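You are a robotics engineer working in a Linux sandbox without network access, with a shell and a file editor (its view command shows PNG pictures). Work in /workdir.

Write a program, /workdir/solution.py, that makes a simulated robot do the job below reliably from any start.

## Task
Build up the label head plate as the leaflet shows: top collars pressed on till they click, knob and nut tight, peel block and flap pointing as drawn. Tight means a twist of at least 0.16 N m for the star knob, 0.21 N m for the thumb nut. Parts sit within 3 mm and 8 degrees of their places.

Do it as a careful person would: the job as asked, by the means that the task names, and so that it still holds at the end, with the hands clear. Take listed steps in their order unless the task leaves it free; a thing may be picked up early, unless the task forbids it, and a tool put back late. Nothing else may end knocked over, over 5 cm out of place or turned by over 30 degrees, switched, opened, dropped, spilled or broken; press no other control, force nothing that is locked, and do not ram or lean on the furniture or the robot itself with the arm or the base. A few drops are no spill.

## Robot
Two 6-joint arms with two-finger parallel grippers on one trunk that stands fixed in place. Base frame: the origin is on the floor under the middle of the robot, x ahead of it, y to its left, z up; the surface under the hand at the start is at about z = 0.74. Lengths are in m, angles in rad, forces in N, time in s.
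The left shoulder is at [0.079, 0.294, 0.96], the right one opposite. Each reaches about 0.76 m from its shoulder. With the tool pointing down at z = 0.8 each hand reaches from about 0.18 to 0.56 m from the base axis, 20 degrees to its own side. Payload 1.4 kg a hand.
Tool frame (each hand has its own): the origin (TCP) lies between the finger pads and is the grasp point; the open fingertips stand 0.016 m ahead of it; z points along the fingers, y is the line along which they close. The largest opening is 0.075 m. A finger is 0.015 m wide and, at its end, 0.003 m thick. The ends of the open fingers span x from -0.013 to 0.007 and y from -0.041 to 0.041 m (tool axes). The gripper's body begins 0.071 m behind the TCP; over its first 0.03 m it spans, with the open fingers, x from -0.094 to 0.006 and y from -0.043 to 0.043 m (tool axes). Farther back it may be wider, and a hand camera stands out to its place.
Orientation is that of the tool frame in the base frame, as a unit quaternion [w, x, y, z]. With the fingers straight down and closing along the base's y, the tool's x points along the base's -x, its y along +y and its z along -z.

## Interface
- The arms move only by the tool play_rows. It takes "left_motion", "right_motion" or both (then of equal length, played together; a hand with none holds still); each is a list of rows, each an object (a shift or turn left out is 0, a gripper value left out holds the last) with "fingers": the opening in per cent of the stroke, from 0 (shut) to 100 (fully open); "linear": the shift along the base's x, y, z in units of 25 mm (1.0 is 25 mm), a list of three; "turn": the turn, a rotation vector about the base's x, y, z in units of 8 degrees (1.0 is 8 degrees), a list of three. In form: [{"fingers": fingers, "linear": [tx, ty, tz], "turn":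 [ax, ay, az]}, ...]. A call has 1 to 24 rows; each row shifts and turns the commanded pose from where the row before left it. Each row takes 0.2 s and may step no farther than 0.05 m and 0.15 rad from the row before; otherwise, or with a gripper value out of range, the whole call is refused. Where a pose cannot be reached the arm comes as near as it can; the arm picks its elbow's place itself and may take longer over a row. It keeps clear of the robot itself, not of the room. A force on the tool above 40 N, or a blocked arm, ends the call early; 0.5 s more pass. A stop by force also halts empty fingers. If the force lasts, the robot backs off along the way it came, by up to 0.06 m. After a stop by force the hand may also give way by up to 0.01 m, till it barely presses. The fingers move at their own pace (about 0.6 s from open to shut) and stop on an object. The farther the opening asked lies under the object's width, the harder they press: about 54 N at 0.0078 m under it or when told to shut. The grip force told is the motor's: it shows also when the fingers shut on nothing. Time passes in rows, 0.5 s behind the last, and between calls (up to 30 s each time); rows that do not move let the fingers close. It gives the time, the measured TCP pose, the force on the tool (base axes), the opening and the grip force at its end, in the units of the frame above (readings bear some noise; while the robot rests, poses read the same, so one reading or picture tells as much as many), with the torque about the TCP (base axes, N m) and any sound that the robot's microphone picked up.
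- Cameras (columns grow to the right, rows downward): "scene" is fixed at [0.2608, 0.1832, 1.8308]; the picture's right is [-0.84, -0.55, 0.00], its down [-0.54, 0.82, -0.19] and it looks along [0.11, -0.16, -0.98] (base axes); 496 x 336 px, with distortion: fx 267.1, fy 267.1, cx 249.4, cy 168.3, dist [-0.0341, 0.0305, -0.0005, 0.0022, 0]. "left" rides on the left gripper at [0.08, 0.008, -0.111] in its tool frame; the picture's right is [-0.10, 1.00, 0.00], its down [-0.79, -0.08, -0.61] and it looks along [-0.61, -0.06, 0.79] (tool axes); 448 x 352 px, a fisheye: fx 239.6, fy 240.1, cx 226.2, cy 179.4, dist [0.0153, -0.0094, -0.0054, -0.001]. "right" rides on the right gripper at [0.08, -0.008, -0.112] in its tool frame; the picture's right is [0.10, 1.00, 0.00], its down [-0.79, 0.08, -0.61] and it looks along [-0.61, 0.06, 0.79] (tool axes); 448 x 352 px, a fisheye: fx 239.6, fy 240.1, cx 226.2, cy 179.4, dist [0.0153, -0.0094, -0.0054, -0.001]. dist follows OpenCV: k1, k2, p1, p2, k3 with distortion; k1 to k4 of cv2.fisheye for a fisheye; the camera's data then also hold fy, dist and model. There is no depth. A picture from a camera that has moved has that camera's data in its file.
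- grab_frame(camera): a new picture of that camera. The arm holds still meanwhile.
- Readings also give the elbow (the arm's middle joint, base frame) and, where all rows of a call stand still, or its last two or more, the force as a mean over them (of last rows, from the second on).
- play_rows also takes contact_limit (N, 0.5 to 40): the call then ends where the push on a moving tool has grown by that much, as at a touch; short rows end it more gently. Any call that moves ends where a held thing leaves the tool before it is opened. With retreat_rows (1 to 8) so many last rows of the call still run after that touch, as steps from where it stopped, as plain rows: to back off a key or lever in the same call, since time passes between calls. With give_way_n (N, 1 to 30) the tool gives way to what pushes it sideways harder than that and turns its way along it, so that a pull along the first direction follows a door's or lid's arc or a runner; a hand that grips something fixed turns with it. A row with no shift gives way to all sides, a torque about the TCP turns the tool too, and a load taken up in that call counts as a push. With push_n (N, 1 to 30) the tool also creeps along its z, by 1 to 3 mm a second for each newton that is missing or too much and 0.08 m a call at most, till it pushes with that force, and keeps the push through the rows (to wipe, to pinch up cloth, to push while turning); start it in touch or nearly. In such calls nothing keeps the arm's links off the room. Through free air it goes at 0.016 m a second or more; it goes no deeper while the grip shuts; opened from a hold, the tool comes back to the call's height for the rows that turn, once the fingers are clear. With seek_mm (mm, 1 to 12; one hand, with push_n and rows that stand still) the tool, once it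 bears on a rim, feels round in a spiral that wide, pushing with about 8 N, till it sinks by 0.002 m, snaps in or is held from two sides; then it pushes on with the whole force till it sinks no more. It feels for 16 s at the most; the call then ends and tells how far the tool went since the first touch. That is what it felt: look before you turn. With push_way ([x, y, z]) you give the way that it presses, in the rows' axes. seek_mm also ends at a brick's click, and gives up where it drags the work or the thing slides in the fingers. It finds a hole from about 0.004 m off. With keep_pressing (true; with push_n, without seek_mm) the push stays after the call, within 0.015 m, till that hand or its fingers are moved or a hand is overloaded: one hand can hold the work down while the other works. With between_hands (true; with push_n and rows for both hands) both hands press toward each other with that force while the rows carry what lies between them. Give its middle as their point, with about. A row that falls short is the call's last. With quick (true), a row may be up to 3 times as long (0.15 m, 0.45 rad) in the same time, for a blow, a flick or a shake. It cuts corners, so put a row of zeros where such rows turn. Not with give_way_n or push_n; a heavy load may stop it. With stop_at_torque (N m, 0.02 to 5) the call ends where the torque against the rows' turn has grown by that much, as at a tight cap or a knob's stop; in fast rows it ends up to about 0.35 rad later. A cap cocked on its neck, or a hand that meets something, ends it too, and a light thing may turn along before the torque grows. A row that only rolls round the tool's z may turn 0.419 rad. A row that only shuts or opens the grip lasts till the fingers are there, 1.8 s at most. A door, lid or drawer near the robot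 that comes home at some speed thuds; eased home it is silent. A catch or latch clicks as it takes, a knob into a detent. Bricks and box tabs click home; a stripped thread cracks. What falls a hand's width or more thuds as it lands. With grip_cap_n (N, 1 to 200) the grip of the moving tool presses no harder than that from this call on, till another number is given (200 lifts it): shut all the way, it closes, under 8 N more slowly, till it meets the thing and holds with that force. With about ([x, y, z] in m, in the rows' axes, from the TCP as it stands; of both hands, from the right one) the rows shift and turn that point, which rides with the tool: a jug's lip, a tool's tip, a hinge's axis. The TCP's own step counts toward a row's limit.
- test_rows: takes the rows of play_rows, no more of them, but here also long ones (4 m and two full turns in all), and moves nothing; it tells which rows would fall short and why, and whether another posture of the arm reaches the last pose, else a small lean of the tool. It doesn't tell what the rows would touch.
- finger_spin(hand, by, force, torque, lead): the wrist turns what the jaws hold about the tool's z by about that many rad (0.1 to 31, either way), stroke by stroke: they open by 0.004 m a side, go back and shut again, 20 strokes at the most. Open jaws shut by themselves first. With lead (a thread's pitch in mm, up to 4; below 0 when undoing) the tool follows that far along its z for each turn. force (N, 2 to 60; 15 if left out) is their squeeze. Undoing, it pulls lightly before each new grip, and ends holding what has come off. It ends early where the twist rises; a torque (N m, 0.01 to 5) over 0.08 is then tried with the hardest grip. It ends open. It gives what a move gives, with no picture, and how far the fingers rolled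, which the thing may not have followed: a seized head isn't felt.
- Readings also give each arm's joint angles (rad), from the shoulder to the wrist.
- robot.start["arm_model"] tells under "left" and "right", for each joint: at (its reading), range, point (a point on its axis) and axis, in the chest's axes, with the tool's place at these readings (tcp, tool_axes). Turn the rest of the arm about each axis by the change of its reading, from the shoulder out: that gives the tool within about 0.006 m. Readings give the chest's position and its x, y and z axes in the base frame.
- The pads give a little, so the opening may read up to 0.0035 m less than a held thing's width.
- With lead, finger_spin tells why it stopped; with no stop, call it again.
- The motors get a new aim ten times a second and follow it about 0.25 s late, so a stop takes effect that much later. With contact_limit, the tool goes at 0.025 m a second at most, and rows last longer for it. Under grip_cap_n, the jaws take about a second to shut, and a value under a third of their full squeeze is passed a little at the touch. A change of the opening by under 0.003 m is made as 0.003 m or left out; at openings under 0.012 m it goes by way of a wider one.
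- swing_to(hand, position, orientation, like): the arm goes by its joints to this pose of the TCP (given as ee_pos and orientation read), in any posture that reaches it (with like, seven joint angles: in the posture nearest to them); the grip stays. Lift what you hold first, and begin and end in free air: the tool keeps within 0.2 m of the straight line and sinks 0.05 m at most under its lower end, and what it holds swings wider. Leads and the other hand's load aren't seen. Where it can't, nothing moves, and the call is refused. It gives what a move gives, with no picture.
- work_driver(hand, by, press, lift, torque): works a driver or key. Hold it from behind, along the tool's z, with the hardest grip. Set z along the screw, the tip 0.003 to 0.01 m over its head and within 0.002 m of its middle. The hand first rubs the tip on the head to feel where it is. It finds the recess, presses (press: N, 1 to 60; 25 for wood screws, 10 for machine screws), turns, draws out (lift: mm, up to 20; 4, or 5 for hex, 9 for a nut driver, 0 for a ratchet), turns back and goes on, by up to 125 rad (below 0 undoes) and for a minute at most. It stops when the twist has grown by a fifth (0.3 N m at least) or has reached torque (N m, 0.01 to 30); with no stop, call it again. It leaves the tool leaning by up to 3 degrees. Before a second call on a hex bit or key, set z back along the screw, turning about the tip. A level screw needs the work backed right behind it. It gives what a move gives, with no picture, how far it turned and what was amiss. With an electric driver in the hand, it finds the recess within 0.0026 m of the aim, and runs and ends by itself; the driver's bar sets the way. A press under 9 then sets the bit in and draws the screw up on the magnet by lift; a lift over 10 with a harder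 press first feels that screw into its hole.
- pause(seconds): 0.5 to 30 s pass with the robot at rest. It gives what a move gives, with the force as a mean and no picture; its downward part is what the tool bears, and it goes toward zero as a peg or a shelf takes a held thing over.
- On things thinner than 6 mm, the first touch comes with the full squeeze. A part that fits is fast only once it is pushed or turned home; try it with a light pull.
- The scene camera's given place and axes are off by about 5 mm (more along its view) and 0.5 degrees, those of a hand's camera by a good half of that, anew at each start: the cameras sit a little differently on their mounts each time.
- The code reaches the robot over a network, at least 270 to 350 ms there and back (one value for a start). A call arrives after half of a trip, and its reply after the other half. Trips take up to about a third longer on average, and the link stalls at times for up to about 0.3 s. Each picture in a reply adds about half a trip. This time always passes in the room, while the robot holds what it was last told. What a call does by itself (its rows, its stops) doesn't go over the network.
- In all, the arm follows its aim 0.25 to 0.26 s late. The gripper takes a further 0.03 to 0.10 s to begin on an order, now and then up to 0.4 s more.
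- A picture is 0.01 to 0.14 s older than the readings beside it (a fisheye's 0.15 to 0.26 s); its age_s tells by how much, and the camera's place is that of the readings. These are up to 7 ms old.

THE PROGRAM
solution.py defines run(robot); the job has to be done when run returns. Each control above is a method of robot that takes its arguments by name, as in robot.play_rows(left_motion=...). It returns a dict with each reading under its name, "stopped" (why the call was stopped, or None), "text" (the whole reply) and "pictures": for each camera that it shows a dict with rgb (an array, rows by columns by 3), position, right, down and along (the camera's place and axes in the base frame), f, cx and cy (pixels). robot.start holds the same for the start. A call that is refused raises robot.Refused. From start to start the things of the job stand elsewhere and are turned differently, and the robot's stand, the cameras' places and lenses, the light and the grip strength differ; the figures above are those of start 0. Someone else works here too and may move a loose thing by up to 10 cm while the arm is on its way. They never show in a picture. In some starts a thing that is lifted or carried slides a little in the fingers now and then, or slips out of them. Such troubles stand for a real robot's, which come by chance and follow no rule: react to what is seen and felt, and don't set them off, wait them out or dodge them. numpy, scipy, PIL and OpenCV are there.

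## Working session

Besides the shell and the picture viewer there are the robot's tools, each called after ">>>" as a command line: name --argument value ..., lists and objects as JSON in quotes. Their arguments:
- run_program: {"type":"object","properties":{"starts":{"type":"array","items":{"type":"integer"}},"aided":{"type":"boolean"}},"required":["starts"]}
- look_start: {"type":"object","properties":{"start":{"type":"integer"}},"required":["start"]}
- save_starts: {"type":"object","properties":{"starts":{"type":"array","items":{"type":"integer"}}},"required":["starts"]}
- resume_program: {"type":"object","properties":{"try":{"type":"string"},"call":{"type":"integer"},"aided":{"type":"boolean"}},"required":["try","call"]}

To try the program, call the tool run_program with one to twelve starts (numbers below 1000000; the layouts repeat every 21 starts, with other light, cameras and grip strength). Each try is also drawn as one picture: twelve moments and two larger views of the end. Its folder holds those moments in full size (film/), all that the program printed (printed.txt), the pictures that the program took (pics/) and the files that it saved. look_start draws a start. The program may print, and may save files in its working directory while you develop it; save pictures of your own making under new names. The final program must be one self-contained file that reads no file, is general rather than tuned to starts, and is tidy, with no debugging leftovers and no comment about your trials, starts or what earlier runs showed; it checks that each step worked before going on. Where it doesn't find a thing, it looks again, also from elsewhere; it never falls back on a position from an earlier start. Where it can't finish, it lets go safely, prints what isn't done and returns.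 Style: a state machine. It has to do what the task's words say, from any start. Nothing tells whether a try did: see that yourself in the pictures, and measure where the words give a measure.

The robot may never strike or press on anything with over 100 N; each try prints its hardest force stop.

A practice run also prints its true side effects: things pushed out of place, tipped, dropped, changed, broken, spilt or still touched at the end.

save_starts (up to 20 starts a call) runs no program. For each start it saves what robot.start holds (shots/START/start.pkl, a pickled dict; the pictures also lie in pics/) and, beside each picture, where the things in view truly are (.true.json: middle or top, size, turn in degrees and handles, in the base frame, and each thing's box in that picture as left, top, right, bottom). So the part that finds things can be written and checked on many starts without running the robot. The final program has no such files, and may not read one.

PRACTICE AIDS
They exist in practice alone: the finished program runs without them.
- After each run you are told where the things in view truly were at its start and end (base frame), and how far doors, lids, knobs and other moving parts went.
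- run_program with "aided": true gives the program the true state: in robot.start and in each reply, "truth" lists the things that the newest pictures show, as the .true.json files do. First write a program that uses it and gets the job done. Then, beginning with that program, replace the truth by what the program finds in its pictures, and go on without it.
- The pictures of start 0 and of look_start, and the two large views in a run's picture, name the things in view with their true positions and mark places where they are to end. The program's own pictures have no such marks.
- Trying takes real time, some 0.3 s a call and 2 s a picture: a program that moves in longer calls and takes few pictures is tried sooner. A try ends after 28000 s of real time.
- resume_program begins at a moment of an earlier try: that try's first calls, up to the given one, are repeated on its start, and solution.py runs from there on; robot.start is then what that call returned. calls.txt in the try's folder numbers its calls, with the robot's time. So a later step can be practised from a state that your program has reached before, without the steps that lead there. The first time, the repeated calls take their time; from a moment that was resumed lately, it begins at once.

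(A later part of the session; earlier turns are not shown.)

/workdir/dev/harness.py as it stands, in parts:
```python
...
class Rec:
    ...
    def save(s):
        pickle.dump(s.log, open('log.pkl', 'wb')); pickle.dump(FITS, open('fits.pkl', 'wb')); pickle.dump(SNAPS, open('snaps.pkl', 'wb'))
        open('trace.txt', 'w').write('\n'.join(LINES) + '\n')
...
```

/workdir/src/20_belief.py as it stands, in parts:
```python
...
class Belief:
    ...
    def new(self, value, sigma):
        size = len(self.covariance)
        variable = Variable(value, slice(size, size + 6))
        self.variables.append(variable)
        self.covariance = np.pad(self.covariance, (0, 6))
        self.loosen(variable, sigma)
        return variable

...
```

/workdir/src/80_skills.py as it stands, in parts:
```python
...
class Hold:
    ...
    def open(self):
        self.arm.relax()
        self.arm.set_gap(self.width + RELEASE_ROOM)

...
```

```bash
cd /workdir && cmp solution.py tmp/final_047.py && python -m py_compile solution.py && wc -l solution.py
```

```text
2381 solution.py
```

>>> run_program --starts '[60,62,63,66,67,69,71,78,79,80,82,96]'

```text
start 60: the program ran to its end; ended at 2131 s after 911 calls; force stops 0; side effects: none; picture: runs/047_start60/film.png
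truly, at the start (base frame, m): label head plate middle [0.456, -0.154, 0.774], turned -163.0 degrees; flat collar middle [0.441, 0.25, 0.75], turned -115.0 degrees; guide roller middle [0.503, 0.221, 0.757], turned -115.0 degrees; flat collar middle [0.414, 0.19, 0.75], turned -115.0 degrees; guide roller middle [0.476, 0.161, 0.757], turned -115.0 degrees; flat collar middle [0.386, 0.13, 0.75], turned -115.0 degrees; guide roller middle [0.448, 0.101, 0.757], turned -115.0 degrees; drive roller middle [0.465, -0.384, 0.761], turned -111.0 degrees; clamp disc middle [0.442, -0.445, 0.748], turned -111.0 degrees; peel block middle [0.516, -0.441, 0.753], turned -111.0 degrees; wipe-down flap middle [0.581, -0.456, 0.757], turned -111.0 degrees; clip-on collar middle [0.565, 0.193, 0.753], turned -25.0 degrees; clip-on collar middle [0.538, 0.133, 0.753], turned -25.0 degrees; clip-on collar middle [0.51, 0.073, 0.753], turned -25.0 degrees; star knob middle [0.419, -0.503, 0.753], turned -21.0 degrees; thumb nut middle [0.541, -0.554, 0.752], turned -21.0 degrees
truly, at the end (base frame, m): label head plate middle [0.332, -0.118, 0.774], turned -89.0 degrees; flat collar middle [0.289, -0.041, 0.761], turned -163.0 degrees; guide roller middle [0.377, -0.096, 0.78], turned -157.0 degrees; flat collar middle [0.376, 0.0, 0.761], turned -145.0 degrees; flat collar middle [0.378, -0.096, 0.761], turned -124.0 degrees; drive roller middle [0.375, -0.209, 0.772], turned -89.0 degrees; clamp disc middle [0.375, -0.21, 0.793], turned -109.0 degrees; peel block middle [0.288, -0.15, 0.764], turned -89.0 degrees; wipe-down flap middle [0.29, -0.254, 0.768], turned -88.0 degrees; clip-on collar middle [0.289, -0.041, 0.803], turned -73.0 degrees; clip-on collar middle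 [0.376, 0.0, 0.803], turned -46.0 degrees; clip-on collar middle [0.378, -0.096, 0.803], turned -22.0 degrees; star knob middle [0.375, -0.21, 0.808], turned 74.0 degrees; thumb nut middle [0.288, -0.169, 0.781], turned 85.0 degrees; drive parts tray middle [0.504, -0.465, 0.746], turned -111.0 degrees
clip-on collar: clicked
clip-on collar: clicked
clip-on collar: clicked
star knob: tight at 0.58 N m
thumb nut: tight at 0.39 N m

start 62: the program ran to its end; ended at 1877 s after 783 calls; force stops 0; side effects: none; picture: runs/047_start62/film.png
truly, at the start (base frame, m): label head plate middle [0.436, -0.159, 0.774], turned -172.0 degrees; flat collar middle [0.397, 0.182, 0.75], turned -87.0 degrees; guide roller middle [0.465, 0.186, 0.757], turned -87.0 degrees; flat collar middle [0.4, 0.117, 0.75], turned -87.0 degrees; guide roller middle [0.468, 0.12, 0.757], turned -87.0 degrees; flat collar middle [0.404, 0.051, 0.75], turned -87.0 degrees; guide roller middle [0.472, 0.054, 0.757], turned -87.0 degrees; drive roller middle [0.443, -0.366, 0.761], turned -95.0 degrees; clamp disc middle [0.437, -0.431, 0.748], turned -95.0 degrees; peel block middle [0.508, -0.407, 0.753], turned -95.0 degrees; wipe-down flap middle [0.574, -0.404, 0.757], turned -95.0 degrees; clip-on collar middle [0.533, 0.19, 0.753], turned 3.0 degrees; clip-on collar middle [0.536, 0.124, 0.753], turned 3.0 degrees; clip-on collar middle [0.54, 0.058, 0.753], turned 3.0 degrees; star knob middle [0.432, -0.493, 0.753], turned -5.0 degrees; thumb nut middle [0.563, -0.509, 0.752], turned -5.0 degrees
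truly, at the end (base frame, m): label head plate middle [0.435, -0.159, 0.774], turned -172.0 degrees; flat collar middle [0.463, -0.202, 0.761], turned -127.0 degrees; guide roller middle [0.463, -0.202, 0.78], turned -124.0 degrees; flat collar middle [0.507, -0.107, 0.761], turned -119.0 degrees; flat collar middle [0.558, -0.189, 0.761], turned -140.0 degrees; drive roller middle [0.35, -0.213, 0.772], turned -82.0 degrees; clamp disc middle [0.349, -0.213, 0.793], turned -14.0 degrees; peel block middle [0.398, -0.119, 0.764], turned -172.0 degrees; wipe-down flap middle [0.295, -0.134, 0.768], turned -172.0 degrees; clip-on collar middle [0.463, -0.202, 0.803], turned -61.0 degrees; clip-on collar middle [0.506, -0.107, 0.803], turned -89.0 degrees; clip-on collar middle [0.558, -0.189, 0.803], turned -17.0 degrees; star knob middle [0.35, -0.213, 0.808], turned 87.0 degrees; thumb nut middle [0.379, -0.122, 0.781], turned 57.0 degrees; drive parts tray middle [0.503, -0.433, 0.746], turned -95.0 degrees
clip-on collar: clicked
clip-on collar: set down, to be taken anew
clip-on collar: clicked
clip-on collar: set down, to be taken anew
clip-on collar: clicked
star knob: tight at 0.62 N m
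thumb nut: tight at 0.55 N m

start 63: the program ran to its end; ended at 2229 s after 928 calls; force stops 0; side effects: none; picture: runs/047_start63/film.png
truly, at the start (base frame, m): label head plate middle [0.523, 0.032, 0.774], turned -94.0 degrees; flat collar middle [0.472, 0.449, 0.75], turned -114.0 degrees; guide roller middle [0.534, 0.421, 0.757], turned -114.0 degrees; flat collar middle [0.445, 0.388, 0.75], turned -114.0 degrees; guide roller middle [0.507, 0.36, 0.757], turned -114.0 degrees; flat collar middle [0.418, 0.328, 0.75], turned -114.0 degrees; guide roller middle [0.48, 0.3, 0.757], turned -114.0 degrees; drive roller middle [0.523, -0.222, 0.761], turned -99.0 degrees; clamp disc middle [0.513, -0.287, 0.748], turned -99.0 degrees; peel block middle [0.585, -0.268, 0.753], turned -99.0 degrees; wipe-down flap middle [0.651, -0.269, 0.757], turned -99.0 degrees; clip-on collar middle [0.596, 0.392, 0.753], turned -24.0 degrees; clip-on collar middle [0.569, 0.332, 0.753], turned -24.0 degrees; clip-on collar middle [0.542, 0.272, 0.753], turned -24.0 degrees; star knob middle [0.503, -0.348, 0.753], turned -9.0 degrees; thumb nut middle [0.632, -0.373, 0.752], turned -9.0 degrees
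truly, at the end (base frame, m): label head plate middle [0.356, -0.008, 0.774], turned -100.0 degrees; flat collar middle [0.422, 0.1, 0.761], turned -165.0 degrees; guide roller middle [0.405, 0.005, 0.78], turned -168.0 degrees; flat collar middle [0.328, 0.076, 0.761], turned -167.0 degrees; guide roller middle [0.422, 0.1, 0.78], turned -153.0 degrees; flat collar middle [0.405, 0.005, 0.761], turned -174.0 degrees; drive roller middle [0.381, -0.106, 0.772], turned -101.0 degrees; peel block middle [0.307, -0.031, 0.764], turned -100.0 degrees; wipe-down flap middle [0.289, -0.134, 0.768], turned -99.0 degrees; clip-on collar middle [0.405, 0.005, 0.803], turned -81.0 degrees; clip-on collar middle [0.328, 0.076, 0.803], turned -63.0 degrees; clip-on collar middle [0.422, 0.1, 0.803], turned -93.0 degrees; star knob middle [0.381, -0.106, 0.808], turned 27.0 degrees; thumb nut middle [0.304, -0.049, 0.781], turned 63.0 degrees; roller tray middle [0.507, 0.36, 0.746], turned -114.0 degrees
clip-on collar: clicked
clip-on collar: clicked
clip-on collar: clicked
star knob: tight at 0.58 N m
peel block: lost from the fingers
thumb nut: tight at 0.47 N m
flap: set down, to be taken anew

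start 66: the program ran to its end; ended at 2100 s after 881 calls; force stops 0; side effects: none; picture: runs/047_start66/film.png
truly, at the start (base frame, m): label head plate middle [0.388, -0.161, 0.774], turned -6.0 degrees; flat collar middle [0.457, 0.153, 0.75], turned -80.0 degrees; guide roller middle [0.524, 0.165, 0.757], turned -80.0 degrees; flat collar middle [0.468, 0.088, 0.75], turned -80.0 degrees; guide roller middle [0.535, 0.1, 0.757], turned -80.0 degrees; flat collar middle [0.479, 0.023, 0.75], turned -80.0 degrees; guide roller middle [0.546, 0.035, 0.757], turned -80.0 degrees; drive roller middle [0.309, -0.345, 0.761], turned -90.0 degrees; clamp disc middle [0.308, -0.411, 0.748], turned -90.0 degrees; peel block middle [0.377, -0.381, 0.753], turned -90.0 degrees; wipe-down flap middle [0.443, -0.373, 0.757], turned -90.0 degrees; clip-on collar middle [0.591, 0.176, 0.753], turned 10.0 degrees; clip-on collar middle [0.602, 0.111, 0.753], turned 10.0 degrees; clip-on collar middle [0.613, 0.046, 0.753], turned 10.0 degrees; star knob middle [0.308, -0.473, 0.753], turned 0.0 degrees; thumb nut middle [0.44, -0.478, 0.752], turned 0.0 degrees
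truly, at the end (base frame, m): label head plate middle [0.364, -0.029, 0.774], turned -66.0 degrees; flat collar middle [0.357, 0.097, 0.761], turned -104.0 degrees; flat collar middle [0.294, 0.025, 0.761], turned -114.0 degrees; guide roller middle [0.294, 0.025, 0.78], turned -151.0 degrees; flat collar middle [0.397, 0.01, 0.761], turned -85.0 degrees; guide roller middle [0.397, 0.01, 0.78], turned -90.0 degrees; drive roller middle [0.44, -0.096, 0.772], turned -65.0 degrees; peel block middle [0.337, -0.075, 0.764], turned -66.0 degrees; wipe-down flap middle [0.38, -0.17, 0.768], turned -65.0 degrees; clip-on collar middle [0.358, 0.098, 0.803], turned -14.0 degrees; clip-on collar middle [0.294, 0.025, 0.803], turned -25.0 degrees; clip-on collar middle [0.397, 0.01, 0.803], turned -4.0 degrees; star knob middle [0.44, -0.095, 0.808], turned 114.0 degrees; thumb nut middle [0.344, -0.092, 0.781], turned 90.0 degrees; drive parts tray middle [0.374, -0.407, 0.746], turned -90.0 degrees
clip-on collar: clicked
clip-on collar: clicked
clip-on collar: clicked
star knob: tight at 0.59 N m
thumb nut: tight at 0.43 N m

start 67: the program ran to its end; ended at 1976 s after 831 calls; force stops 0; side effects: none; picture: runs/047_start67/film.png
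truly, at the start (base frame, m): label head plate middle [0.386, -0.171, 0.774], turned -169.0 degrees; flat collar middle [0.386, 0.15, 0.75], turned -95.0 degrees; guide roller middle [0.454, 0.144, 0.757], turned -95.0 degrees; flat collar middle [0.38, 0.084, 0.75], turned -95.0 degrees; guide roller middle [0.448, 0.078, 0.757], turned -95.0 degrees; flat collar middle [0.374, 0.018, 0.75], turned -95.0 degrees; guide roller middle [0.442, 0.012, 0.757], turned -95.0 degrees; drive roller middle [0.378, -0.38, 0.761], turned -79.0 degrees; clamp disc middle [0.39, -0.445, 0.748], turned -79.0 degrees; peel block middle [0.451, -0.402, 0.753], turned -79.0 degrees; wipe-down flap middle [0.514, -0.38, 0.757], turned -79.0 degrees; clip-on collar middle [0.522, 0.138, 0.753], turned -5.0 degrees; clip-on collar middle [0.516, 0.072, 0.753], turned -5.0 degrees; clip-on collar middle [0.51, 0.006, 0.753], turned -5.0 degrees; star knob middle [0.402, -0.506, 0.753], turned 11.0 degrees; thumb nut middle [0.532, -0.484, 0.752], turned 11.0 degrees
truly, at the end (base frame, m): label head plate middle [0.42, -0.188, 0.774], turned -179.0 degrees; flat collar middle [0.443, -0.234, 0.761], turned -124.0 degrees; guide roller middle [0.443, -0.234, 0.78], turned -148.0 degrees; flat collar middle [0.498, -0.145, 0.761], turned -114.0 degrees; flat collar middle [0.539, -0.232, 0.761], turned -152.0 degrees; guide roller middle [0.539, -0.232, 0.78], turned -128.0 degrees; drive roller middle [0.329, -0.232, 0.772], turned -91.0 degrees; clamp disc middle [0.329, -0.232, 0.793], turned -80.0 degrees; peel block middle [0.388, -0.145, 0.764], turned -179.0 degrees; wipe-down flap middle [0.284, -0.147, 0.768], turned -179.0 degrees; clip-on collar middle [0.443, -0.234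, 0.803], turned -33.0 degrees; clip-on collar middle [0.498, -0.145, 0.803], turned -23.0 degrees; clip-on collar middle [0.539, -0.232, 0.803], turned -35.0 degrees; star knob middle [0.329, -0.232, 0.808], turned 111.0 degrees; thumb nut middle [0.369, -0.145, 0.781], turned 85.0 degrees; drive parts tray middle [0.454, -0.428, 0.746], turned -79.0 degrees
clip-on collar: clicked
clip-on collar: clicked
clip-on collar: clicked
clamp disc: not where the fingers sought it
star knob: tight at 0.66 N m
thumb nut: tight at 0.52 N m

start 69: the program ran to its end; ended at 1959 s after 832 calls; force stops 0; side effects: none; picture: runs/047_start69/film.png
truly, at the start (base frame, m): label head plate middle [0.525, 0.066, 0.774], turned -90.0 degrees; flat collar middle [0.495, 0.459, 0.75], turned -95.0 degrees; guide roller middle [0.563, 0.453, 0.757], turned -95.0 degrees; flat collar middle [0.489, 0.394, 0.75], turned -95.0 degrees; guide roller middle [0.557, 0.387, 0.757], turned -95.0 degrees; flat collar middle [0.483, 0.328, 0.75], turned -95.0 degrees; guide roller middle [0.551, 0.322, 0.757], turned -95.0 degrees; drive roller middle [0.486, -0.227, 0.761], turned -78.0 degrees; clamp disc middle [0.501, -0.291, 0.748], turned -78.0 degrees; peel block middle [0.56, -0.247, 0.753], turned -78.0 degrees; wipe-down flap middle [0.623, -0.224, 0.757], turned -78.0 degrees; clip-on collar middle [0.631, 0.447, 0.753], turned -5.0 degrees; clip-on collar middle [0.625, 0.381, 0.753], turned -5.0 degrees; clip-on collar middle [0.619, 0.316, 0.753], turned -5.0 degrees; star knob middle [0.514, -0.352, 0.753], turned 12.0 degrees; thumb nut middle [0.644, -0.328, 0.752], turned 12.0 degrees
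truly, at the end (base frame, m): label head plate middle [0.368, -0.018, 0.774], turned -102.0 degrees; flat collar middle [0.344, 0.067, 0.761], turned -137.0 degrees; guide roller middle [0.418, -0.007, 0.78], turned -147.0 degrees; flat collar middle [0.439, 0.087, 0.761], turned -138.0 degrees; flat collar middle [0.418, -0.007, 0.761], turned -77.0 degrees; guide roller middle [0.439, 0.087, 0.78], turned -124.0 degrees; drive roller middle [0.39, -0.117, 0.772], turned -13.0 degrees; peel block middle [0.319, -0.039, 0.764], turned -102.0 degrees; wipe-down flap middle [0.296, -0.141, 0.768], turned -102.0 degrees; clip-on collar middle [0.418, -0.006, 0.803], turned -57.0 degrees; clip-on collar middle [0.344, 0.067, 0.803], turned -58.0 degrees; clip-on collar middle [0.439, 0.087, 0.803], turned -37.0 degrees; star knob middle [0.39, -0.117, 0.808], turned 48.0 degrees; thumb nut middle [0.315, -0.057, 0.781], turned 81.0 degrees
clip-on collar: clicked
clip-on collar: clicked
clip-on collar: clicked
star knob: tight at 0.61 N m
thumb nut: tight at 0.52 N m
flap: set down, to be taken anew

start 71: the program ran to its end; ended at 2215 s after 950 calls; force stops 0; side effects: none; picture: runs/047_start71/film.png
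truly, at the start (base frame, m): label head plate middle [0.547, -0.031, 0.774], turned 86.0 degrees; flat collar middle [0.478, 0.32, 0.75], turned -86.0 degrees; guide roller middle [0.546, 0.324, 0.757], turned -86.0 degrees; flat collar middle [0.482, 0.254, 0.75], turned -86.0 degrees; guide roller middle [0.55, 0.258, 0.757], turned -86.0 degrees; flat collar middle [0.486, 0.188, 0.75], turned -86.0 degrees; guide roller middle [0.554, 0.192, 0.757], turned -86.0 degrees; drive roller middle [0.436, -0.297, 0.761], turned -97.0 degrees; clamp disc middle [0.428, -0.362, 0.748], turned -97.0 degrees; peel block middle [0.499, -0.34, 0.753], turned -97.0 degrees; wipe-down flap middle [0.566, -0.338, 0.757], turned -97.0 degrees; clip-on collar middle [0.614, 0.328, 0.753], turned 4.0 degrees; clip-on collar middle [0.618, 0.262, 0.753], turned 4.0 degrees; clip-on collar middle [0.622, 0.197, 0.753], turned 4.0 degrees; star knob middle [0.421, -0.424, 0.753], turned -7.0 degrees; thumb nut middle [0.552, -0.443, 0.752], turned -7.0 degrees
truly, at the end (base frame, m): label head plate middle [0.362, -0.023, 0.774], turned -65.0 degrees; flat collar middle [0.291, 0.03, 0.761], turned -153.0 degrees; guide roller middle [0.354, 0.103, 0.78], turned -124.0 degrees; flat collar middle [0.354, 0.103, 0.761], turned -109.0 degrees; guide roller middle [0.291, 0.03, 0.78], turned -148.0 degrees; flat collar middle [0.394, 0.016, 0.761], turned -50.0 degrees; guide roller middle [0.394, 0.016, 0.78], turned -117.0 degrees; drive roller middle [0.439, -0.088, 0.772], turned -65.0 degrees; clamp disc middle [0.439, -0.088, 0.793], turned -53.0 degrees; peel block middle [0.335, -0.07, 0.764], turned -65.0 degrees; wipe-down flap middle [0.379, -0.164, 0.768], turned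 -65.0 degrees; clip-on collar middle [0.354, 0.104, 0.803], turned -32.0 degrees; clip-on collar middle [0.291, 0.03, 0.803], turned -4.0 degrees; clip-on collar middle [0.394, 0.016, 0.803], turned 19.0 degrees; star knob middle [0.439, -0.089, 0.808], turned 7.0 degrees; thumb nut middle [0.343, -0.087, 0.781], turned 71.0 degrees
clip-on collar: clicked
clip-on collar: not where the fingers sought it
clip-on collar: clicked
clip-on collar: clicked
star knob: tight at 0.64 N m
thumb nut: tight at 0.52 N m

start 78: the program ran to its end; ended at 2096 s after 898 calls; force stops 0; side effects: none; picture: runs/047_start78/film.png
truly, at the start (base frame, m): label head plate middle [0.4, -0.192, 0.774], turned 1.0 degrees; flat collar middle [0.417, 0.084, 0.75], turned -54.0 degrees; guide roller middle [0.472, 0.124, 0.757], turned -54.0 degrees; flat collar middle [0.456, 0.03, 0.75], turned -54.0 degrees; guide roller middle [0.511, 0.071, 0.757], turned -54.0 degrees; flat collar middle [0.495, -0.023, 0.75], turned -54.0 degrees; guide roller middle [0.55, 0.018, 0.757], turned -54.0 degrees; drive roller middle [0.4, -0.39, 0.761], turned -122.0 degrees; clamp disc middle [0.365, -0.445, 0.748], turned -122.0 degrees; peel block middle [0.439, -0.456, 0.753], turned -122.0 degrees; wipe-down flap middle [0.5, -0.484, 0.757], turned -122.0 degrees; clip-on collar middle [0.527, 0.164, 0.753], turned 36.0 degrees; clip-on collar middle [0.566, 0.111, 0.753], turned 36.0 degrees; clip-on collar middle [0.605, 0.058, 0.753], turned 36.0 degrees; star knob middle [0.332, -0.498, 0.753], turned -32.0 degrees; thumb nut middle [0.442, -0.572, 0.752], turned -32.0 degrees
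truly, at the end (base frame, m): label head plate middle [0.374, -0.127, 0.774], turned -47.0 degrees; flat collar middle [0.393, -0.08, 0.761], turned -89.0 degrees; flat collar middle [0.328, -0.01, 0.761], turned -99.0 degrees; guide roller middle [0.29, -0.098, 0.78], turned -86.0 degrees; flat collar middle [0.29, -0.098, 0.761], turned -40.0 degrees; guide roller middle [0.393, -0.08, 0.78], turned -76.0 degrees; drive roller middle [0.467, -0.167, 0.772], turned -50.0 degrees; clamp disc middle [0.467, -0.166, 0.793], turned -112.0 degrees; peel block middle [0.363, -0.18, 0.764], turned -47.0 degrees; wipe-down flap middle [0.433, -0.257, 0.768], turned -47.0 degrees; clip-on collar middle [0.328, -0.009, 0.803], turned 21.0 degrees; clip-on collar middle [0.29, -0.098, 0.803], turned -1.0 degrees; clip-on collar middle [0.393, -0.08, 0.803], turned -9.0 degrees; star knob middle [0.467, -0.167, 0.808], turned 71.0 degrees; thumb nut middle [0.375, -0.194, 0.781], turned 10.0 degrees; drive parts tray middle [0.423, -0.477, 0.746], turned -122.0 degrees
clip-on collar: clicked
clip-on collar: clicked
clip-on collar: clicked
star knob: tight at 0.58 N m
thumb nut: tight at 0.56 N m

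start 79: the program ran to its end; ended at 2052 s after 897 calls; force stops 0; side effects: none; picture: runs/047_start79/film.png
truly, at the start (base frame, m): label head plate middle [0.42, -0.145, 0.774], turned 14.0 degrees; flat collar middle [0.435, 0.259, 0.75], turned -92.0 degrees; guide roller middle [0.503, 0.257, 0.757], turned -92.0 degrees; flat collar middle [0.434, 0.193, 0.75], turned -92.0 degrees; guide roller middle [0.502, 0.191, 0.757], turned -92.0 degrees; flat collar middle [0.432, 0.127, 0.75], turned -92.0 degrees; guide roller middle [0.5, 0.125, 0.757], turned -92.0 degrees; drive roller middle [0.353, -0.371, 0.761], turned -89.0 degrees; clamp disc middle [0.354, -0.437, 0.748], turned -89.0 degrees; peel block middle [0.422, -0.404, 0.753], turned -89.0 degrees; wipe-down flap middle [0.487, -0.394, 0.757], turned -89.0 degrees; clip-on collar middle [0.571, 0.255, 0.753], turned -2.0 degrees; clip-on collar middle [0.57, 0.189, 0.753], turned -2.0 degrees; clip-on collar middle [0.568, 0.123, 0.753], turned -2.0 degrees; star knob middle [0.356, -0.499, 0.753], turned 1.0 degrees; thumb nut middle [0.488, -0.499, 0.752], turned 1.0 degrees
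truly, at the end (base frame, m): label head plate middle [0.373, -0.055, 0.774], turned -56.0 degrees; flat collar middle [0.399, -0.011, 0.761], turned -150.0 degrees; guide roller middle [0.295, -0.014, 0.78], turned -143.0 degrees; flat collar middle [0.345, 0.068, 0.761], turned -119.0 degrees; flat collar middle [0.295, -0.014, 0.761], turned -110.0 degrees; guide roller middle [0.399, -0.011, 0.78], turned -122.0 degrees; drive roller middle [0.459, -0.108, 0.772], turned -57.0 degrees; clamp disc middle [0.46, -0.108, 0.793], turned -62.0 degrees; peel block middle [0.354, -0.106, 0.764], turned -56.0 degrees; wipe-down flap middle [0.412, -0.192, 0.768], turned -55.0 degrees; clip-on collar middle [0.345, 0.068, 0.803], turned -38.0 degrees; clip-on collar middle [0.294, -0.014, 0.803], turned -76.0 degrees; clip-on collar middle [0.399, -0.011, 0.803], turned -30.0 degrees; star knob middle [0.459, -0.108, 0.808], turned 114.0 degrees; thumb nut middle [0.364, -0.121, 0.781], turned 87.0 degrees; drive parts tray middle [0.42, -0.431, 0.746], turned -89.0 degrees
clip-on collar: clicked
clip-on collar: not where the fingers sought it
clip-on collar: clicked
clip-on collar: clicked
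star knob: tight at 0.58 N m
thumb nut: tight at 0.52 N m

start 80: the program ran to its end; ended at 2026 s after 842 calls; force stops 0; side effects: none; picture: runs/047_start80/film.png
truly, at the start (base frame, m): label head plate middle [0.461, -0.176, 0.774], turned 11.0 degrees; flat collar middle [0.406, 0.176, 0.75], turned -86.0 degrees; guide roller middle [0.473, 0.181, 0.757], turned -86.0 degrees; flat collar middle [0.41, 0.11, 0.75], turned -86.0 degrees; guide roller middle [0.478, 0.115, 0.757], turned -86.0 degrees; flat collar middle [0.415, 0.045, 0.75], turned -86.0 degrees; guide roller middle [0.483, 0.05, 0.757], turned -86.0 degrees; drive roller middle [0.445, -0.394, 0.761], turned -83.0 degrees; clamp disc middle [0.453, -0.46, 0.748], turned -83.0 degrees; peel block middle [0.517, -0.421, 0.753], turned -83.0 degrees; wipe-down flap middle [0.581, -0.404, 0.757], turned -83.0 degrees; clip-on collar middle [0.541, 0.186, 0.753], turned 4.0 degrees; clip-on collar middle [0.546, 0.12, 0.753], turned 4.0 degrees; clip-on collar middle [0.551, 0.055, 0.753], turned 4.0 degrees; star knob middle [0.461, -0.521, 0.753], turned 7.0 degrees; thumb nut middle [0.592, -0.509, 0.752], turned 7.0 degrees
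truly, at the end (base frame, m): label head plate middle [0.373, -0.125, 0.774], turned -38.0 degrees; flat collar middle [0.384, -0.075, 0.761], turned -114.0 degrees; flat collar middle [0.286, -0.111, 0.761], turned -114.0 degrees; guide roller middle [0.286, -0.111, 0.78], turned -120.0 degrees; flat collar middle [0.308, -0.017, 0.761], turned -105.0 degrees; guide roller middle [0.384, -0.075, 0.78], turned -101.0 degrees; drive roller middle [0.472, -0.148, 0.772], turned -36.0 degrees; peel block middle [0.371, -0.179, 0.764], turned -38.0 degrees; wipe-down flap middle [0.454, -0.242, 0.768], turned -37.0 degrees; clip-on collar middle [0.308, -0.016, 0.803], turned -41.0 degrees; clip-on collar middle [0.286, -0.111, 0.803], turned -35.0 degrees; clip-on collar middle [0.384, -0.075, 0.803], turned -14.0 degrees; star knob middle [0.472, -0.148, 0.808], turned 103.0 degrees; thumb nut middle [0.386, -0.19, 0.781], turned 71.0 degrees; drive parts tray middle [0.518, -0.448, 0.746], turned -83.0 degrees
clip-on collar: clicked
clip-on collar: clicked
clip-on collar: clicked
star knob: tight at 0.63 N m
thumb nut: tight at 0.52 N m

start 82: the program ran to its end; ended at 1993 s after 891 calls; force stops 0; side effects: none; picture: runs/047_start82/film.png
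truly, at the start (base frame, m): label head plate middle [0.359, -0.191, 0.774], turned -162.0 degrees; flat collar middle [0.389, 0.219, 0.75], turned -128.0 degrees; guide roller middle [0.443, 0.178, 0.757], turned -128.0 degrees; flat collar middle [0.349, 0.167, 0.75], turned -128.0 degrees; guide roller middle [0.403, 0.126, 0.757], turned -128.0 degrees; flat collar middle [0.308, 0.115, 0.75], turned -128.0 degrees; guide roller middle [0.362, 0.073, 0.757], turned -128.0 degrees; drive roller middle [0.487, -0.396, 0.761], turned -92.0 degrees; clamp disc middle [0.485, -0.462, 0.748], turned -92.0 degrees; peel block middle [0.554, -0.433, 0.753], turned -92.0 degrees; wipe-down flap middle [0.62, -0.427, 0.757], turned -92.0 degrees; clip-on collar middle [0.497, 0.136, 0.753], turned -38.0 degrees; clip-on collar middle [0.456, 0.084, 0.753], turned -38.0 degrees; clip-on collar middle [0.416, 0.032, 0.753], turned -38.0 degrees; star knob middle [0.483, -0.524, 0.753], turned -2.0 degrees; thumb nut middle [0.615, -0.532, 0.752], turned -2.0 degrees
truly, at the end (base frame, m): label head plate middle [0.402, -0.22, 0.774], turned -179.0 degrees; flat collar middle [0.425, -0.265, 0.761], turned 162.0 degrees; guide roller middle [0.48, -0.177, 0.78], turned -158.0 degrees; flat collar middle [0.48, -0.177, 0.761], turned -155.0 degrees; guide roller middle [0.425, -0.265, 0.78], turned -116.0 degrees; flat collar middle [0.521, -0.265, 0.761], turned -149.0 degrees; guide roller middle [0.521, -0.265, 0.78], turned -172.0 degrees; drive roller middle [0.311, -0.263, 0.772], turned -90.0 degrees; clamp disc middle [0.311, -0.263, 0.793], turned -30.0 degrees; peel block middle [0.371, -0.176, 0.764], turned -179.0 degrees; wipe-down flap middle [0.266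, -0.178, 0.768], turned -179.0 degrees; clip-on collar middle [0.425, -0.266, 0.803], turned -78.0 degrees; clip-on collar middle [0.48, -0.177, 0.803], turned -79.0 degrees; clip-on collar middle [0.521, -0.264, 0.803], turned -46.0 degrees; star knob middle [0.311, -0.263, 0.808], turned 116.0 degrees; thumb nut middle [0.352, -0.177, 0.781], turned 68.0 degrees
clip-on collar: clicked
clip-on collar: clicked
clip-on collar: clicked
star knob: tight at 0.67 N m
thumb nut: tight at 0.57 N m
flap: set down, to be taken anew

start 96: the program ran to its end; ended at 2108 s after 868 calls; force stops 0; side effects: none; picture: runs/047_start96/film.png
truly, at the start (base frame, m): label head plate middle [0.363, -0.194, 0.774], turned -10.0 degrees; flat collar middle [0.375, 0.114, 0.75], turned -71.0 degrees; guide roller middle [0.439, 0.136, 0.757], turned -71.0 degrees; flat collar middle [0.396, 0.051, 0.75], turned -71.0 degrees; guide roller middle [0.461, 0.074, 0.757], turned -71.0 degrees; flat collar middle [0.418, -0.011, 0.75], turned -71.0 degrees; guide roller middle [0.482, 0.011, 0.757], turned -71.0 degrees; drive roller middle [0.279, -0.466, 0.761], turned -60.0 degrees; clamp disc middle [0.312, -0.523, 0.748], turned -60.0 degrees; peel block middle [0.355, -0.463, 0.753], turned -60.0 degrees; wipe-down flap middle [0.408, -0.422, 0.757], turned -60.0 degrees; clip-on collar middle [0.503, 0.158, 0.753], turned 19.0 degrees; clip-on collar middle [0.525, 0.096, 0.753], turned 19.0 degrees; clip-on collar middle [0.547, 0.034, 0.753], turned 19.0 degrees; star knob middle [0.343, -0.577, 0.753], turned 30.0 degrees; thumb nut middle [0.459, -0.514, 0.752], turned 30.0 degrees
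truly, at the end (base frame, m): label head plate middle [0.379, -0.167, 0.774], turned -25.0 degrees; flat collar middle [0.292, -0.075, 0.761], turned -95.0 degrees; guide roller middle [0.292, -0.075, 0.78], turned -107.0 degrees; flat collar middle [0.291, -0.172, 0.761], turned -86.0 degrees; guide roller middle [0.291, -0.172, 0.78], turned -59.0 degrees; flat collar middle [0.379, -0.116, 0.761], turned -95.0 degrees; guide roller middle [0.379, -0.116, 0.78], turned -111.0 degrees; drive roller middle [0.48, -0.168, 0.772], turned -27.0 degrees; clamp disc middle [0.48, -0.168, 0.793], turned 0.0 degrees; peel block middle [0.389, -0.22, 0.764], turned -26.0 degrees; wipe-down flap middle [0.483, -0.264, 0.768], turned -24.0 degrees; clip-on collar middle [0.292, -0.075, 0.803], turned 6.0 degrees; clip-on collar middle [0.379, -0.116, 0.803], turned -15.0 degrees; clip-on collar middle [0.291, -0.172, 0.803], turned -19.0 degrees; star knob middle [0.48, -0.168, 0.808], turned 145.0 degrees; thumb nut middle [0.406, -0.228, 0.781], turned 88.0 degrees
clip-on collar: clicked
clip-on collar: clicked
clip-on collar: clicked
star knob: tight at 0.62 N m
peel block: set down, to be taken anew
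thumb nut: tight at 0.43 N m
```

```bash
cd /workdir && ls runs/047_start63 && ls runs/047_start63/film | head -30 && cat runs/047_start63/printed.txt | head -20 && grep -n "^[A-Z_]* *= " solution.py | head -60
```

```text
calls.txt
film
film.png
pics
printed.txt
solution.py
00_0s.png
01_59s.png
02_130s.png
03_193s.png
04_316s.png
05_499s.png
06_775s.png
07_1009s.png
08_1244s.png
09_1491s.png
10_1846s.png
11_2229s.png
clip-on collar: clicked
clip-on collar: clicked
clip-on collar: clicked
star knob: tight at 0.58 N m
peel block: lost from the fingers
thumb nut: tight at 0.47 N m
flap: set down, to be taken anew
20:MM = 0.001
21:DEG = math.pi / 180
22:UP = np.array([0.0, 0.0, 1.0])
23:TOOL_DOWN = np.diag([-1.0, 1.0, -1.0])
323:TABLE = 0.740
324:TRAY_FLOOR = TABLE + 4 * MM
325:TRAY_RIM = TABLE + 14 * MM
326:PLATE_TOP = TABLE + 15 * MM
327:TIPPED = 7 * DEG
461:POSTS = [(-118, 46), (-78, -42), (-22, 46)]
463:DIGITS = [(-91.2, 28.8), (-51.3, -61.1), (4.8, 27.4)]
464:BRASS = (-0.18, 0.46, 0.02)
466:PLATE = Shape("plate", [Prism(rectangle(300, 170), -10, 0, spacing=5)], period=360, extras=[
471:FLAT_COLLAR = Shape("flat collar", [Prism(circle(36.2), 0, 12, bevel=0.5)], [circle(10.6, sides=16)],
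473:GUIDE_ROLLER = Shape("guide roller", [Prism(circle(23), 0, 26, bevel=0.5)], [circle(10.6, sides=16)],
475:CLIP_COLLAR = Shape("clip-on collar", [Prism(circle(36), 0, 5), Prism(circle(22), 5, 19, bevel=0.6)],
477:DRIVE_ROLLER = Shape("drive roller", [Prism(circle(44), 0, 34)], [rectangle(13, 13)],
479:CLAMP_DISC = Shape("clamp disc", [Prism(circle(34.3), 0, 9, bevel=0.65)], [circle(8.8, sides=16)],
481:STAR_KNOB = Shape("star knob", [Prism(circle(17.8), 0, 7, bevel=0.8), Prism(star(17, 2, 5), 7, 19, bevel=0.55)],
484:PEEL_BLOCK = Shape("peel block",
487:THUMB_NUT = Shape("thumb nut", [Prism(circle(16), 0, 6), Prism(circle(27.3), 6, 16)], [circle(9, sides=16)],
489:FLAP = Shape("flap", [Prism(rectangle(40.5, 3, 30.25), 1, 25), Prism(circle(21.9), 0, 26, bevel=0.5)],
492:FINGER = np.array([(7, 0, 16), (7, 3, 16), (-5, 0, 16), (-5, 3, 16), (7, 25, -54), (7, 25, -70), (7, 0, -70),
494:FINGERS = [Solid(FINGER), Solid(FINGER * [1, -1, 1])]
495:PALM = Solid(np.array([(x, side * y, z) for x in (-94, 8) for side in (-1, 1)
497:HAND_CAMERA = Solid(np.array([(x, y, z) for x in (62, 100) for y in (-22, 22) for z in (-102, -140)]) * MM)
498:PAD = np.array([0, 0, 10]) * MM
532:GRIPS = {FLAT_COLLAR: Grip(0, 8, 34.3), GUIDE_ROLLER: Grip(0, 17, 21.5), CLIP_COLLAR: Grip(0, 15, 20.8, clearance=8.5),
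572:THREAD_PITCH = 1.25 * MM
573:LEAFLET = [*(Step(FLAT_COLLAR, post, [53], 0) for post in POSTS),
588:FIT_FLOOR = np.diag(np.square(spread(0.15, 0.3, 0.05, 0.05)))
589:VIEW_DOUBT = np.diag(np.square(spread(0.8, 0.8, 1, 1)))
590:SIZE_DOUBT = 0.07
591:PATCH = np.array([[0, 0, 0], [2, 0, 0], [-2, 0, 0], [0, 2, 0], [0, -2, 0]]) * MM
592:PLATE_CONTRAST = np.array([-0.6, 1.35, -0.4])
988:STROKE = 0.075
991:TRUNK_FRONT = 0.17
992:TRAVEL_HEIGHT = TABLE + 0.13
994:ARRIVED = 30 * MM
995:JOINT_STIFFNESS = np.array([80.0, 80.0, 80.0, 10.0, 10.0, 10.0])
996:JOINT_OFFSET = np.array([0.6, 0.8, 0.8, 3.0, 3.0, 3.0]) * DEG
997:JOINT_PLAY = np.array([0.13, 0.1, 0.12, 0.22, 0.16, 0.16]) * DEG
1196:SWEET_RAY = np.array([0.0, -0.305, 0.952])
1200:SLIPS = [np.array([4 * MM, 0.3 * MM, 5 * MM, 0, 0, 0]), np.array([4 * MM, 0.3 * MM, 5 * MM, 0, 10 * DEG, 4 * DEG])]
1490:APPROACH = 55 * MM
1491:TILTS = np.array([0, 8, 16, 22, 28, 33, 38]) * DEG
1492:RIGHTING_TILTS = np.arange(-36, 49, 6) * DEG
1494:EASY_REACH = 0.44
1495:CLICK_FORCE = 26.0
1496:HANDLES = np.array([*((*post, 30) for post in POSTS), (*PIN, 15)]) * MM
1497:GYRATION = 0.1
1804:POST_OPENING = 55 * MM
1805:ENTERED = 3.5 * MM
1806:WIDTH_LEEWAY = 3.5 * MM
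1807:LEAST_SQUEEZE = 10.0
1808:PRESS_FORCES = [8, 16, 21, 26, 30, 34]
1809:SEATED_TWIST = 0.2
1810:FIRM_TWIST = 0.5
1999:VISITS_PER_STEP = {State.FIND_PLATE: 40, State.ARRANGE: 30, State.CHOOSE: 24, State.SEARCH: 10, State.PICK: 20,
2002:SEARCH_TURNS = [-25, 0, 25]
```

View /workdir/runs/047_start63/film.png

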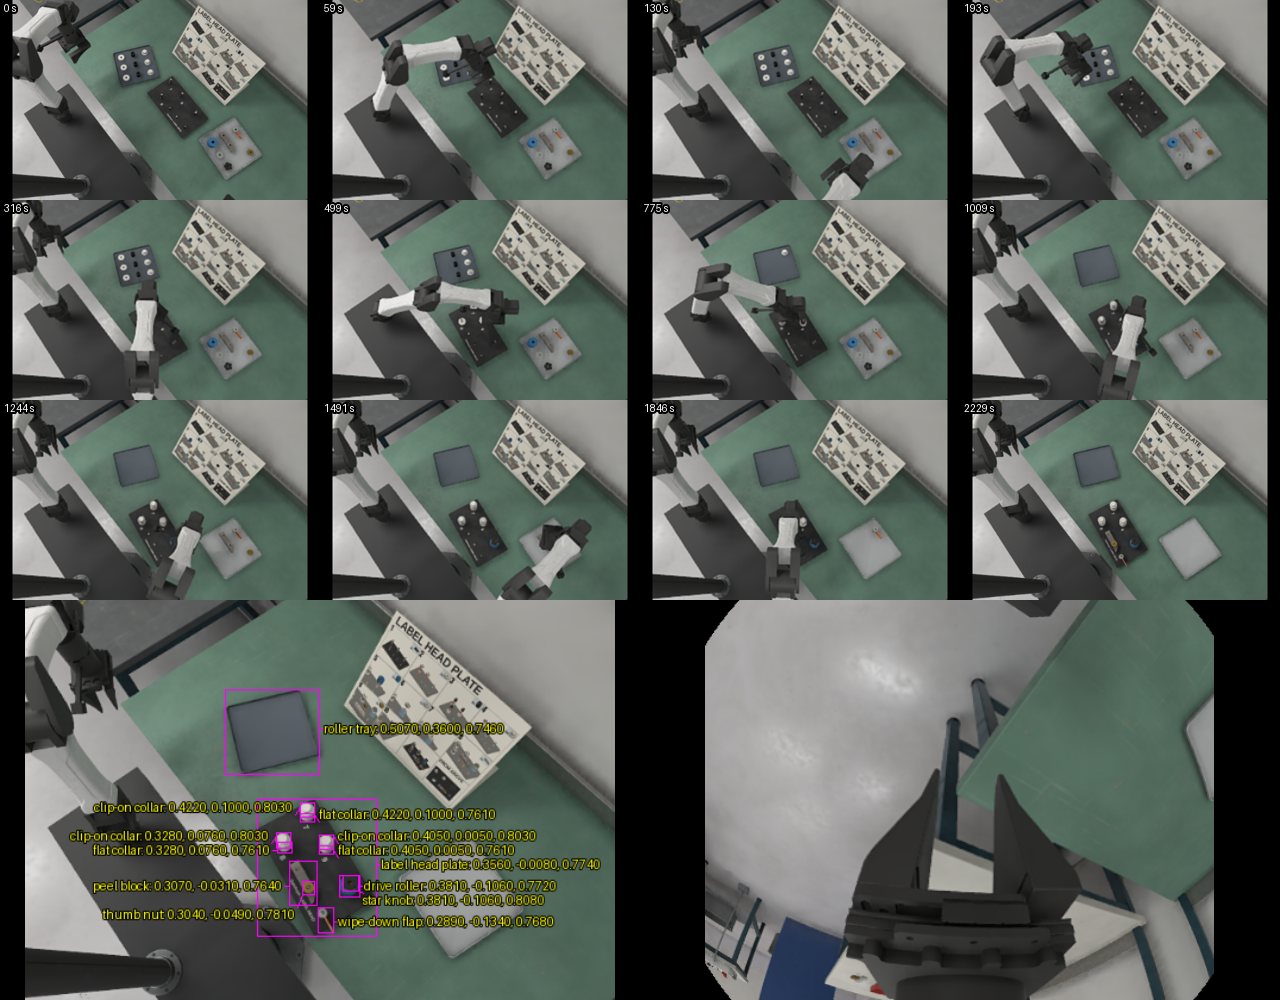

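```bash
cd /workdir && sed -n 461,466p solution.py && sed -n 573,587p solution.py && cat > tmp/chk047.py <<'EOF'
import numpy as np
# plate(x,y,yaw), clips, drive(x,y,z,yaw), knob, block, nut, flap
R = {
60: ((.332,-.118,-89), [(.289,-.041),(.376,0),(.378,-.096)], (.375,-.209,-89), (.375,-.21), (.288,-.15,-89), (.288,-.169), (.29,-.254,-88)),
62: ((.435,-.159,-172), [(.463,-.202),(.506,-.107),(.558,-.189)], (.35,-.213,-82), (.35,-.213), (.398,-.119,-172), (.379,-.122), (.295,-.134,-172)),
63: ((.356,-.008,-100), [(.405,.005),(.328,.076),(.422,.1)], (.381,-.106,-101), (.381,-.106), (.307,-.031,-100), (.304,-.049), (.289,-.134,-99)),
66: ((.364,-.029,-66), [(.358,.098),(.294,.025),(.397,.01)], (.44,-.096,-65), (.44,-.095), (.337,-.075,-66), (.344,-.092), (.38,-.17,-65)),
67: ((.42,-.188,-179), [(.443,-.234),(.498,-.145),(.539,-.232)], (.329,-.232,-91), (.329,-.232), (.388,-.145,-179), (.369,-.145), (.284,-.147,-179)),
69: ((.368,-.018,-102), [(.418,-.006),(.344,.067),(.439,.087)], (.39,-.117,-13), (.39,-.117), (.319,-.039,-102), (.315,-.057), (.296,-.141,-102)),
71: ((.362,-.023,-65), [(.354,.104),(.291,.03),(.394,.016)], (.439,-.088,-65), (.439,-.089), (.335,-.07,-65), (.343,-.087), (.379,-.164,-65)),
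78: ((.374,-.127,-47), [(.328,-.009),(.29,-.098),(.393,-.08)], (.467,-.167,-50), (.467,-.167), (.363,-.18,-47), (.375,-.194), (.433,-.257,-47)),
79: ((.373,-.055,-56), [(.345,.068),(.294,-.014),(.399,-.011)], (.459,-.108,-57), (.459,-.108), (.354,-.106,-56), (.364,-.121), (.412,-.192,-55)),
80: ((.373,-.125,-38), [(.308,-.016),(.286,-.111),(.384,-.075)], (.472,-.148,-36), (.472,-.148), (.371,-.179,-38), (.386,-.19), (.454,-.242,-37)),
82: ((.402,-.22,-179), [(.425,-.266),(.48,-.177),(.521,-.264)], (.311,-.263,-90), (.311,-.263), (.371,-.176,-179), (.352,-.177), (.266,-.178,-179)),
96: ((.379,-.167,-25), [(.292,-.075),(.379,-.116),(.291,-.172)], (.48,-.168,-27), (.48,-.168), (.389,-.22,-26), (.406,-.228), (.483,-.264,-24)),
}
rows=[]
for s,(p,clips,dr,kn,bl,nu,fl) in R.items():
    a=np.radians(p[2]); M=np.array([[np.cos(a),np.sin(a)],[-np.sin(a),np.cos(a)]])
    f=lambda q: 1000*M@(np.array(q[:2])-p[:2])
    pts=sorted([f(c) for c in clips],key=lambda v:v[0])+[f(dr),f(kn),f(bl),f(nu),f(fl)]
    rows.append(pts)
    print(s,'yaw err drive',(dr[2]-p[2]+45)%90-45,'block',bl[2]-p[2],'flap',fl[2]-p[2])
rows=np.array(rows); m=np.median(rows,0)
print(m.round(1)); print('max dev mm per try',np.linalg.norm(rows-m,axis=2).max(1).round(1))
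EOF
python tmp/chk047.py; cmp solution.py runs/047_start63/solution.py && echo same; grep -nE "open\(|pickle|truth|imwrite|np\.(save|load)" solution.py | head
```

```text
POSTS = [(-118, 46), (-78, -42), (-22, 46)]
PIN, STUD, FLAP_POST, SHAFT = (-4, -44), (50, -44), (116, -44), (92, 42)
DIGITS = [(-91.2, 28.8), (-51.3, -61.1), (4.8, 27.4)]
BRASS = (-0.18, 0.46, 0.02)

PLATE = Shape("plate", [Prism(rectangle(300, 170), -10, 0, spacing=5)], period=360, extras=[
LEAFLET = [*(Step(FLAT_COLLAR, post, [53], 0) for post in POSTS),
           *(Step(GUIDE_ROLLER, post, [53], 12) for post in POSTS),
           *(Step(CLIP_COLLAR, post, [53], 38, rest=39, clicks=True) for post in POSTS),
           Step(DRIVE_ROLLER, SHAFT, [53, 33], 0, yaws=[0, 90, 180, 270], rocking=2.5),
           Step(CLAMP_DISC, SHAFT, [53], 34),
           Step(STAR_KNOB, SHAFT, [53], 43, rest=51, twist=0.16),
           Step(PEEL_BLOCK, PIN, [33, 25.5], 0, yaws=[0], rocking=0.8),
           Step(THUMB_NUT, STUD, [33], 18, rest=25, twist=0.21),
           Step(FLAP, FLAP_POST, [29.5], 0, yaws=[0], rocking=2.5)]


# ----------------------------------------------------------------------------------------------
# Vision: fitting a shape's edges to a hand camera's picture
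# ----------------------------------------------------------------------------------------------

60 yaw err drive 0 block 0 flap 1
62 yaw err drive 0 block 0 flap 0
63 yaw err drive -1 block 0 flap 1
66 yaw err drive 1 block 0 flap 1
67 yaw err drive -2 block 0 flap 0
69 yaw err drive -1 block 0 flap 0
71 yaw err drive 0 block 0 flap 0
78 yaw err drive -3 block 0 flap 0
79 yaw err drive -1 block 0 flap 1
80 yaw err drive 2 block 0 flap 1
82 yaw err drive -1 block 0 flap 0
96 yaw err drive -2 block -1 flap 1
[[-117.8   46.2]
 [ -78.   -41.7]
 [ -21.9   46.2]
 [  92.    41.7]
 [  92.1   41.7]
 [  31.2  -44.2]
 [  49.8  -44. ]
 [ 135.3  -44.2]]
max dev mm per try [1.  0.6 0.6 1.5 0.8 1.4 0.8 1.3 0.9 2.  1.  0.5]
same
1912:    def open(self):
2178:            hold.open()
2215:        hold.open()
2296:        hold.open()
2334:        hold.open()
2370:            hold.open()
```

```bash
cd /workdir && for s in 60 62 63 66 67 69 71 78 79 80 82 96; do echo "$s: $(grep -ciE 'thud' runs/047_start$s/calls.txt) thud lines"; done; head -5 runs/047_start63/calls.txt; python - <<'EOF'
from PIL import Image
import glob
ims=[]
for s in [60,62,63,66,67,69,71,78,79,80,82,96]:
    f=sorted(glob.glob(f'/workdir/runs/047_start{s}/film/11_*'))[0]
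    ims.append(Image.open(f).convert('RGB'))
w,h=ims[0].size
print(w,h)
W=400;H=int(h*W/w)
out=Image.new('RGB',(W*4,H*3))
for i,im in enumerate(ims): out.paste(im.resize((W,H),Image.LANCZOS),((i%4)*W,(i//4)*H))
out.save('/workdir/tmp/ends_047.png')
EOF
```

```text
60: 0 thud lines
62: 0 thud lines
63: 0 thud lines
66: 0 thud lines
67: 0 thud lines
69: 0 thud lines
71: 0 thud lines
78: 0 thud lines
79: 0 thud lines
80: 0 thud lines
82: 0 thud lines
96: 0 thud lines
1 5.2 s play_rows
2 10.8 s play_rows
3 12.1 s play_rows
4 12.4 s grab_frame
5 12.9 s grab_frame
640 400
```

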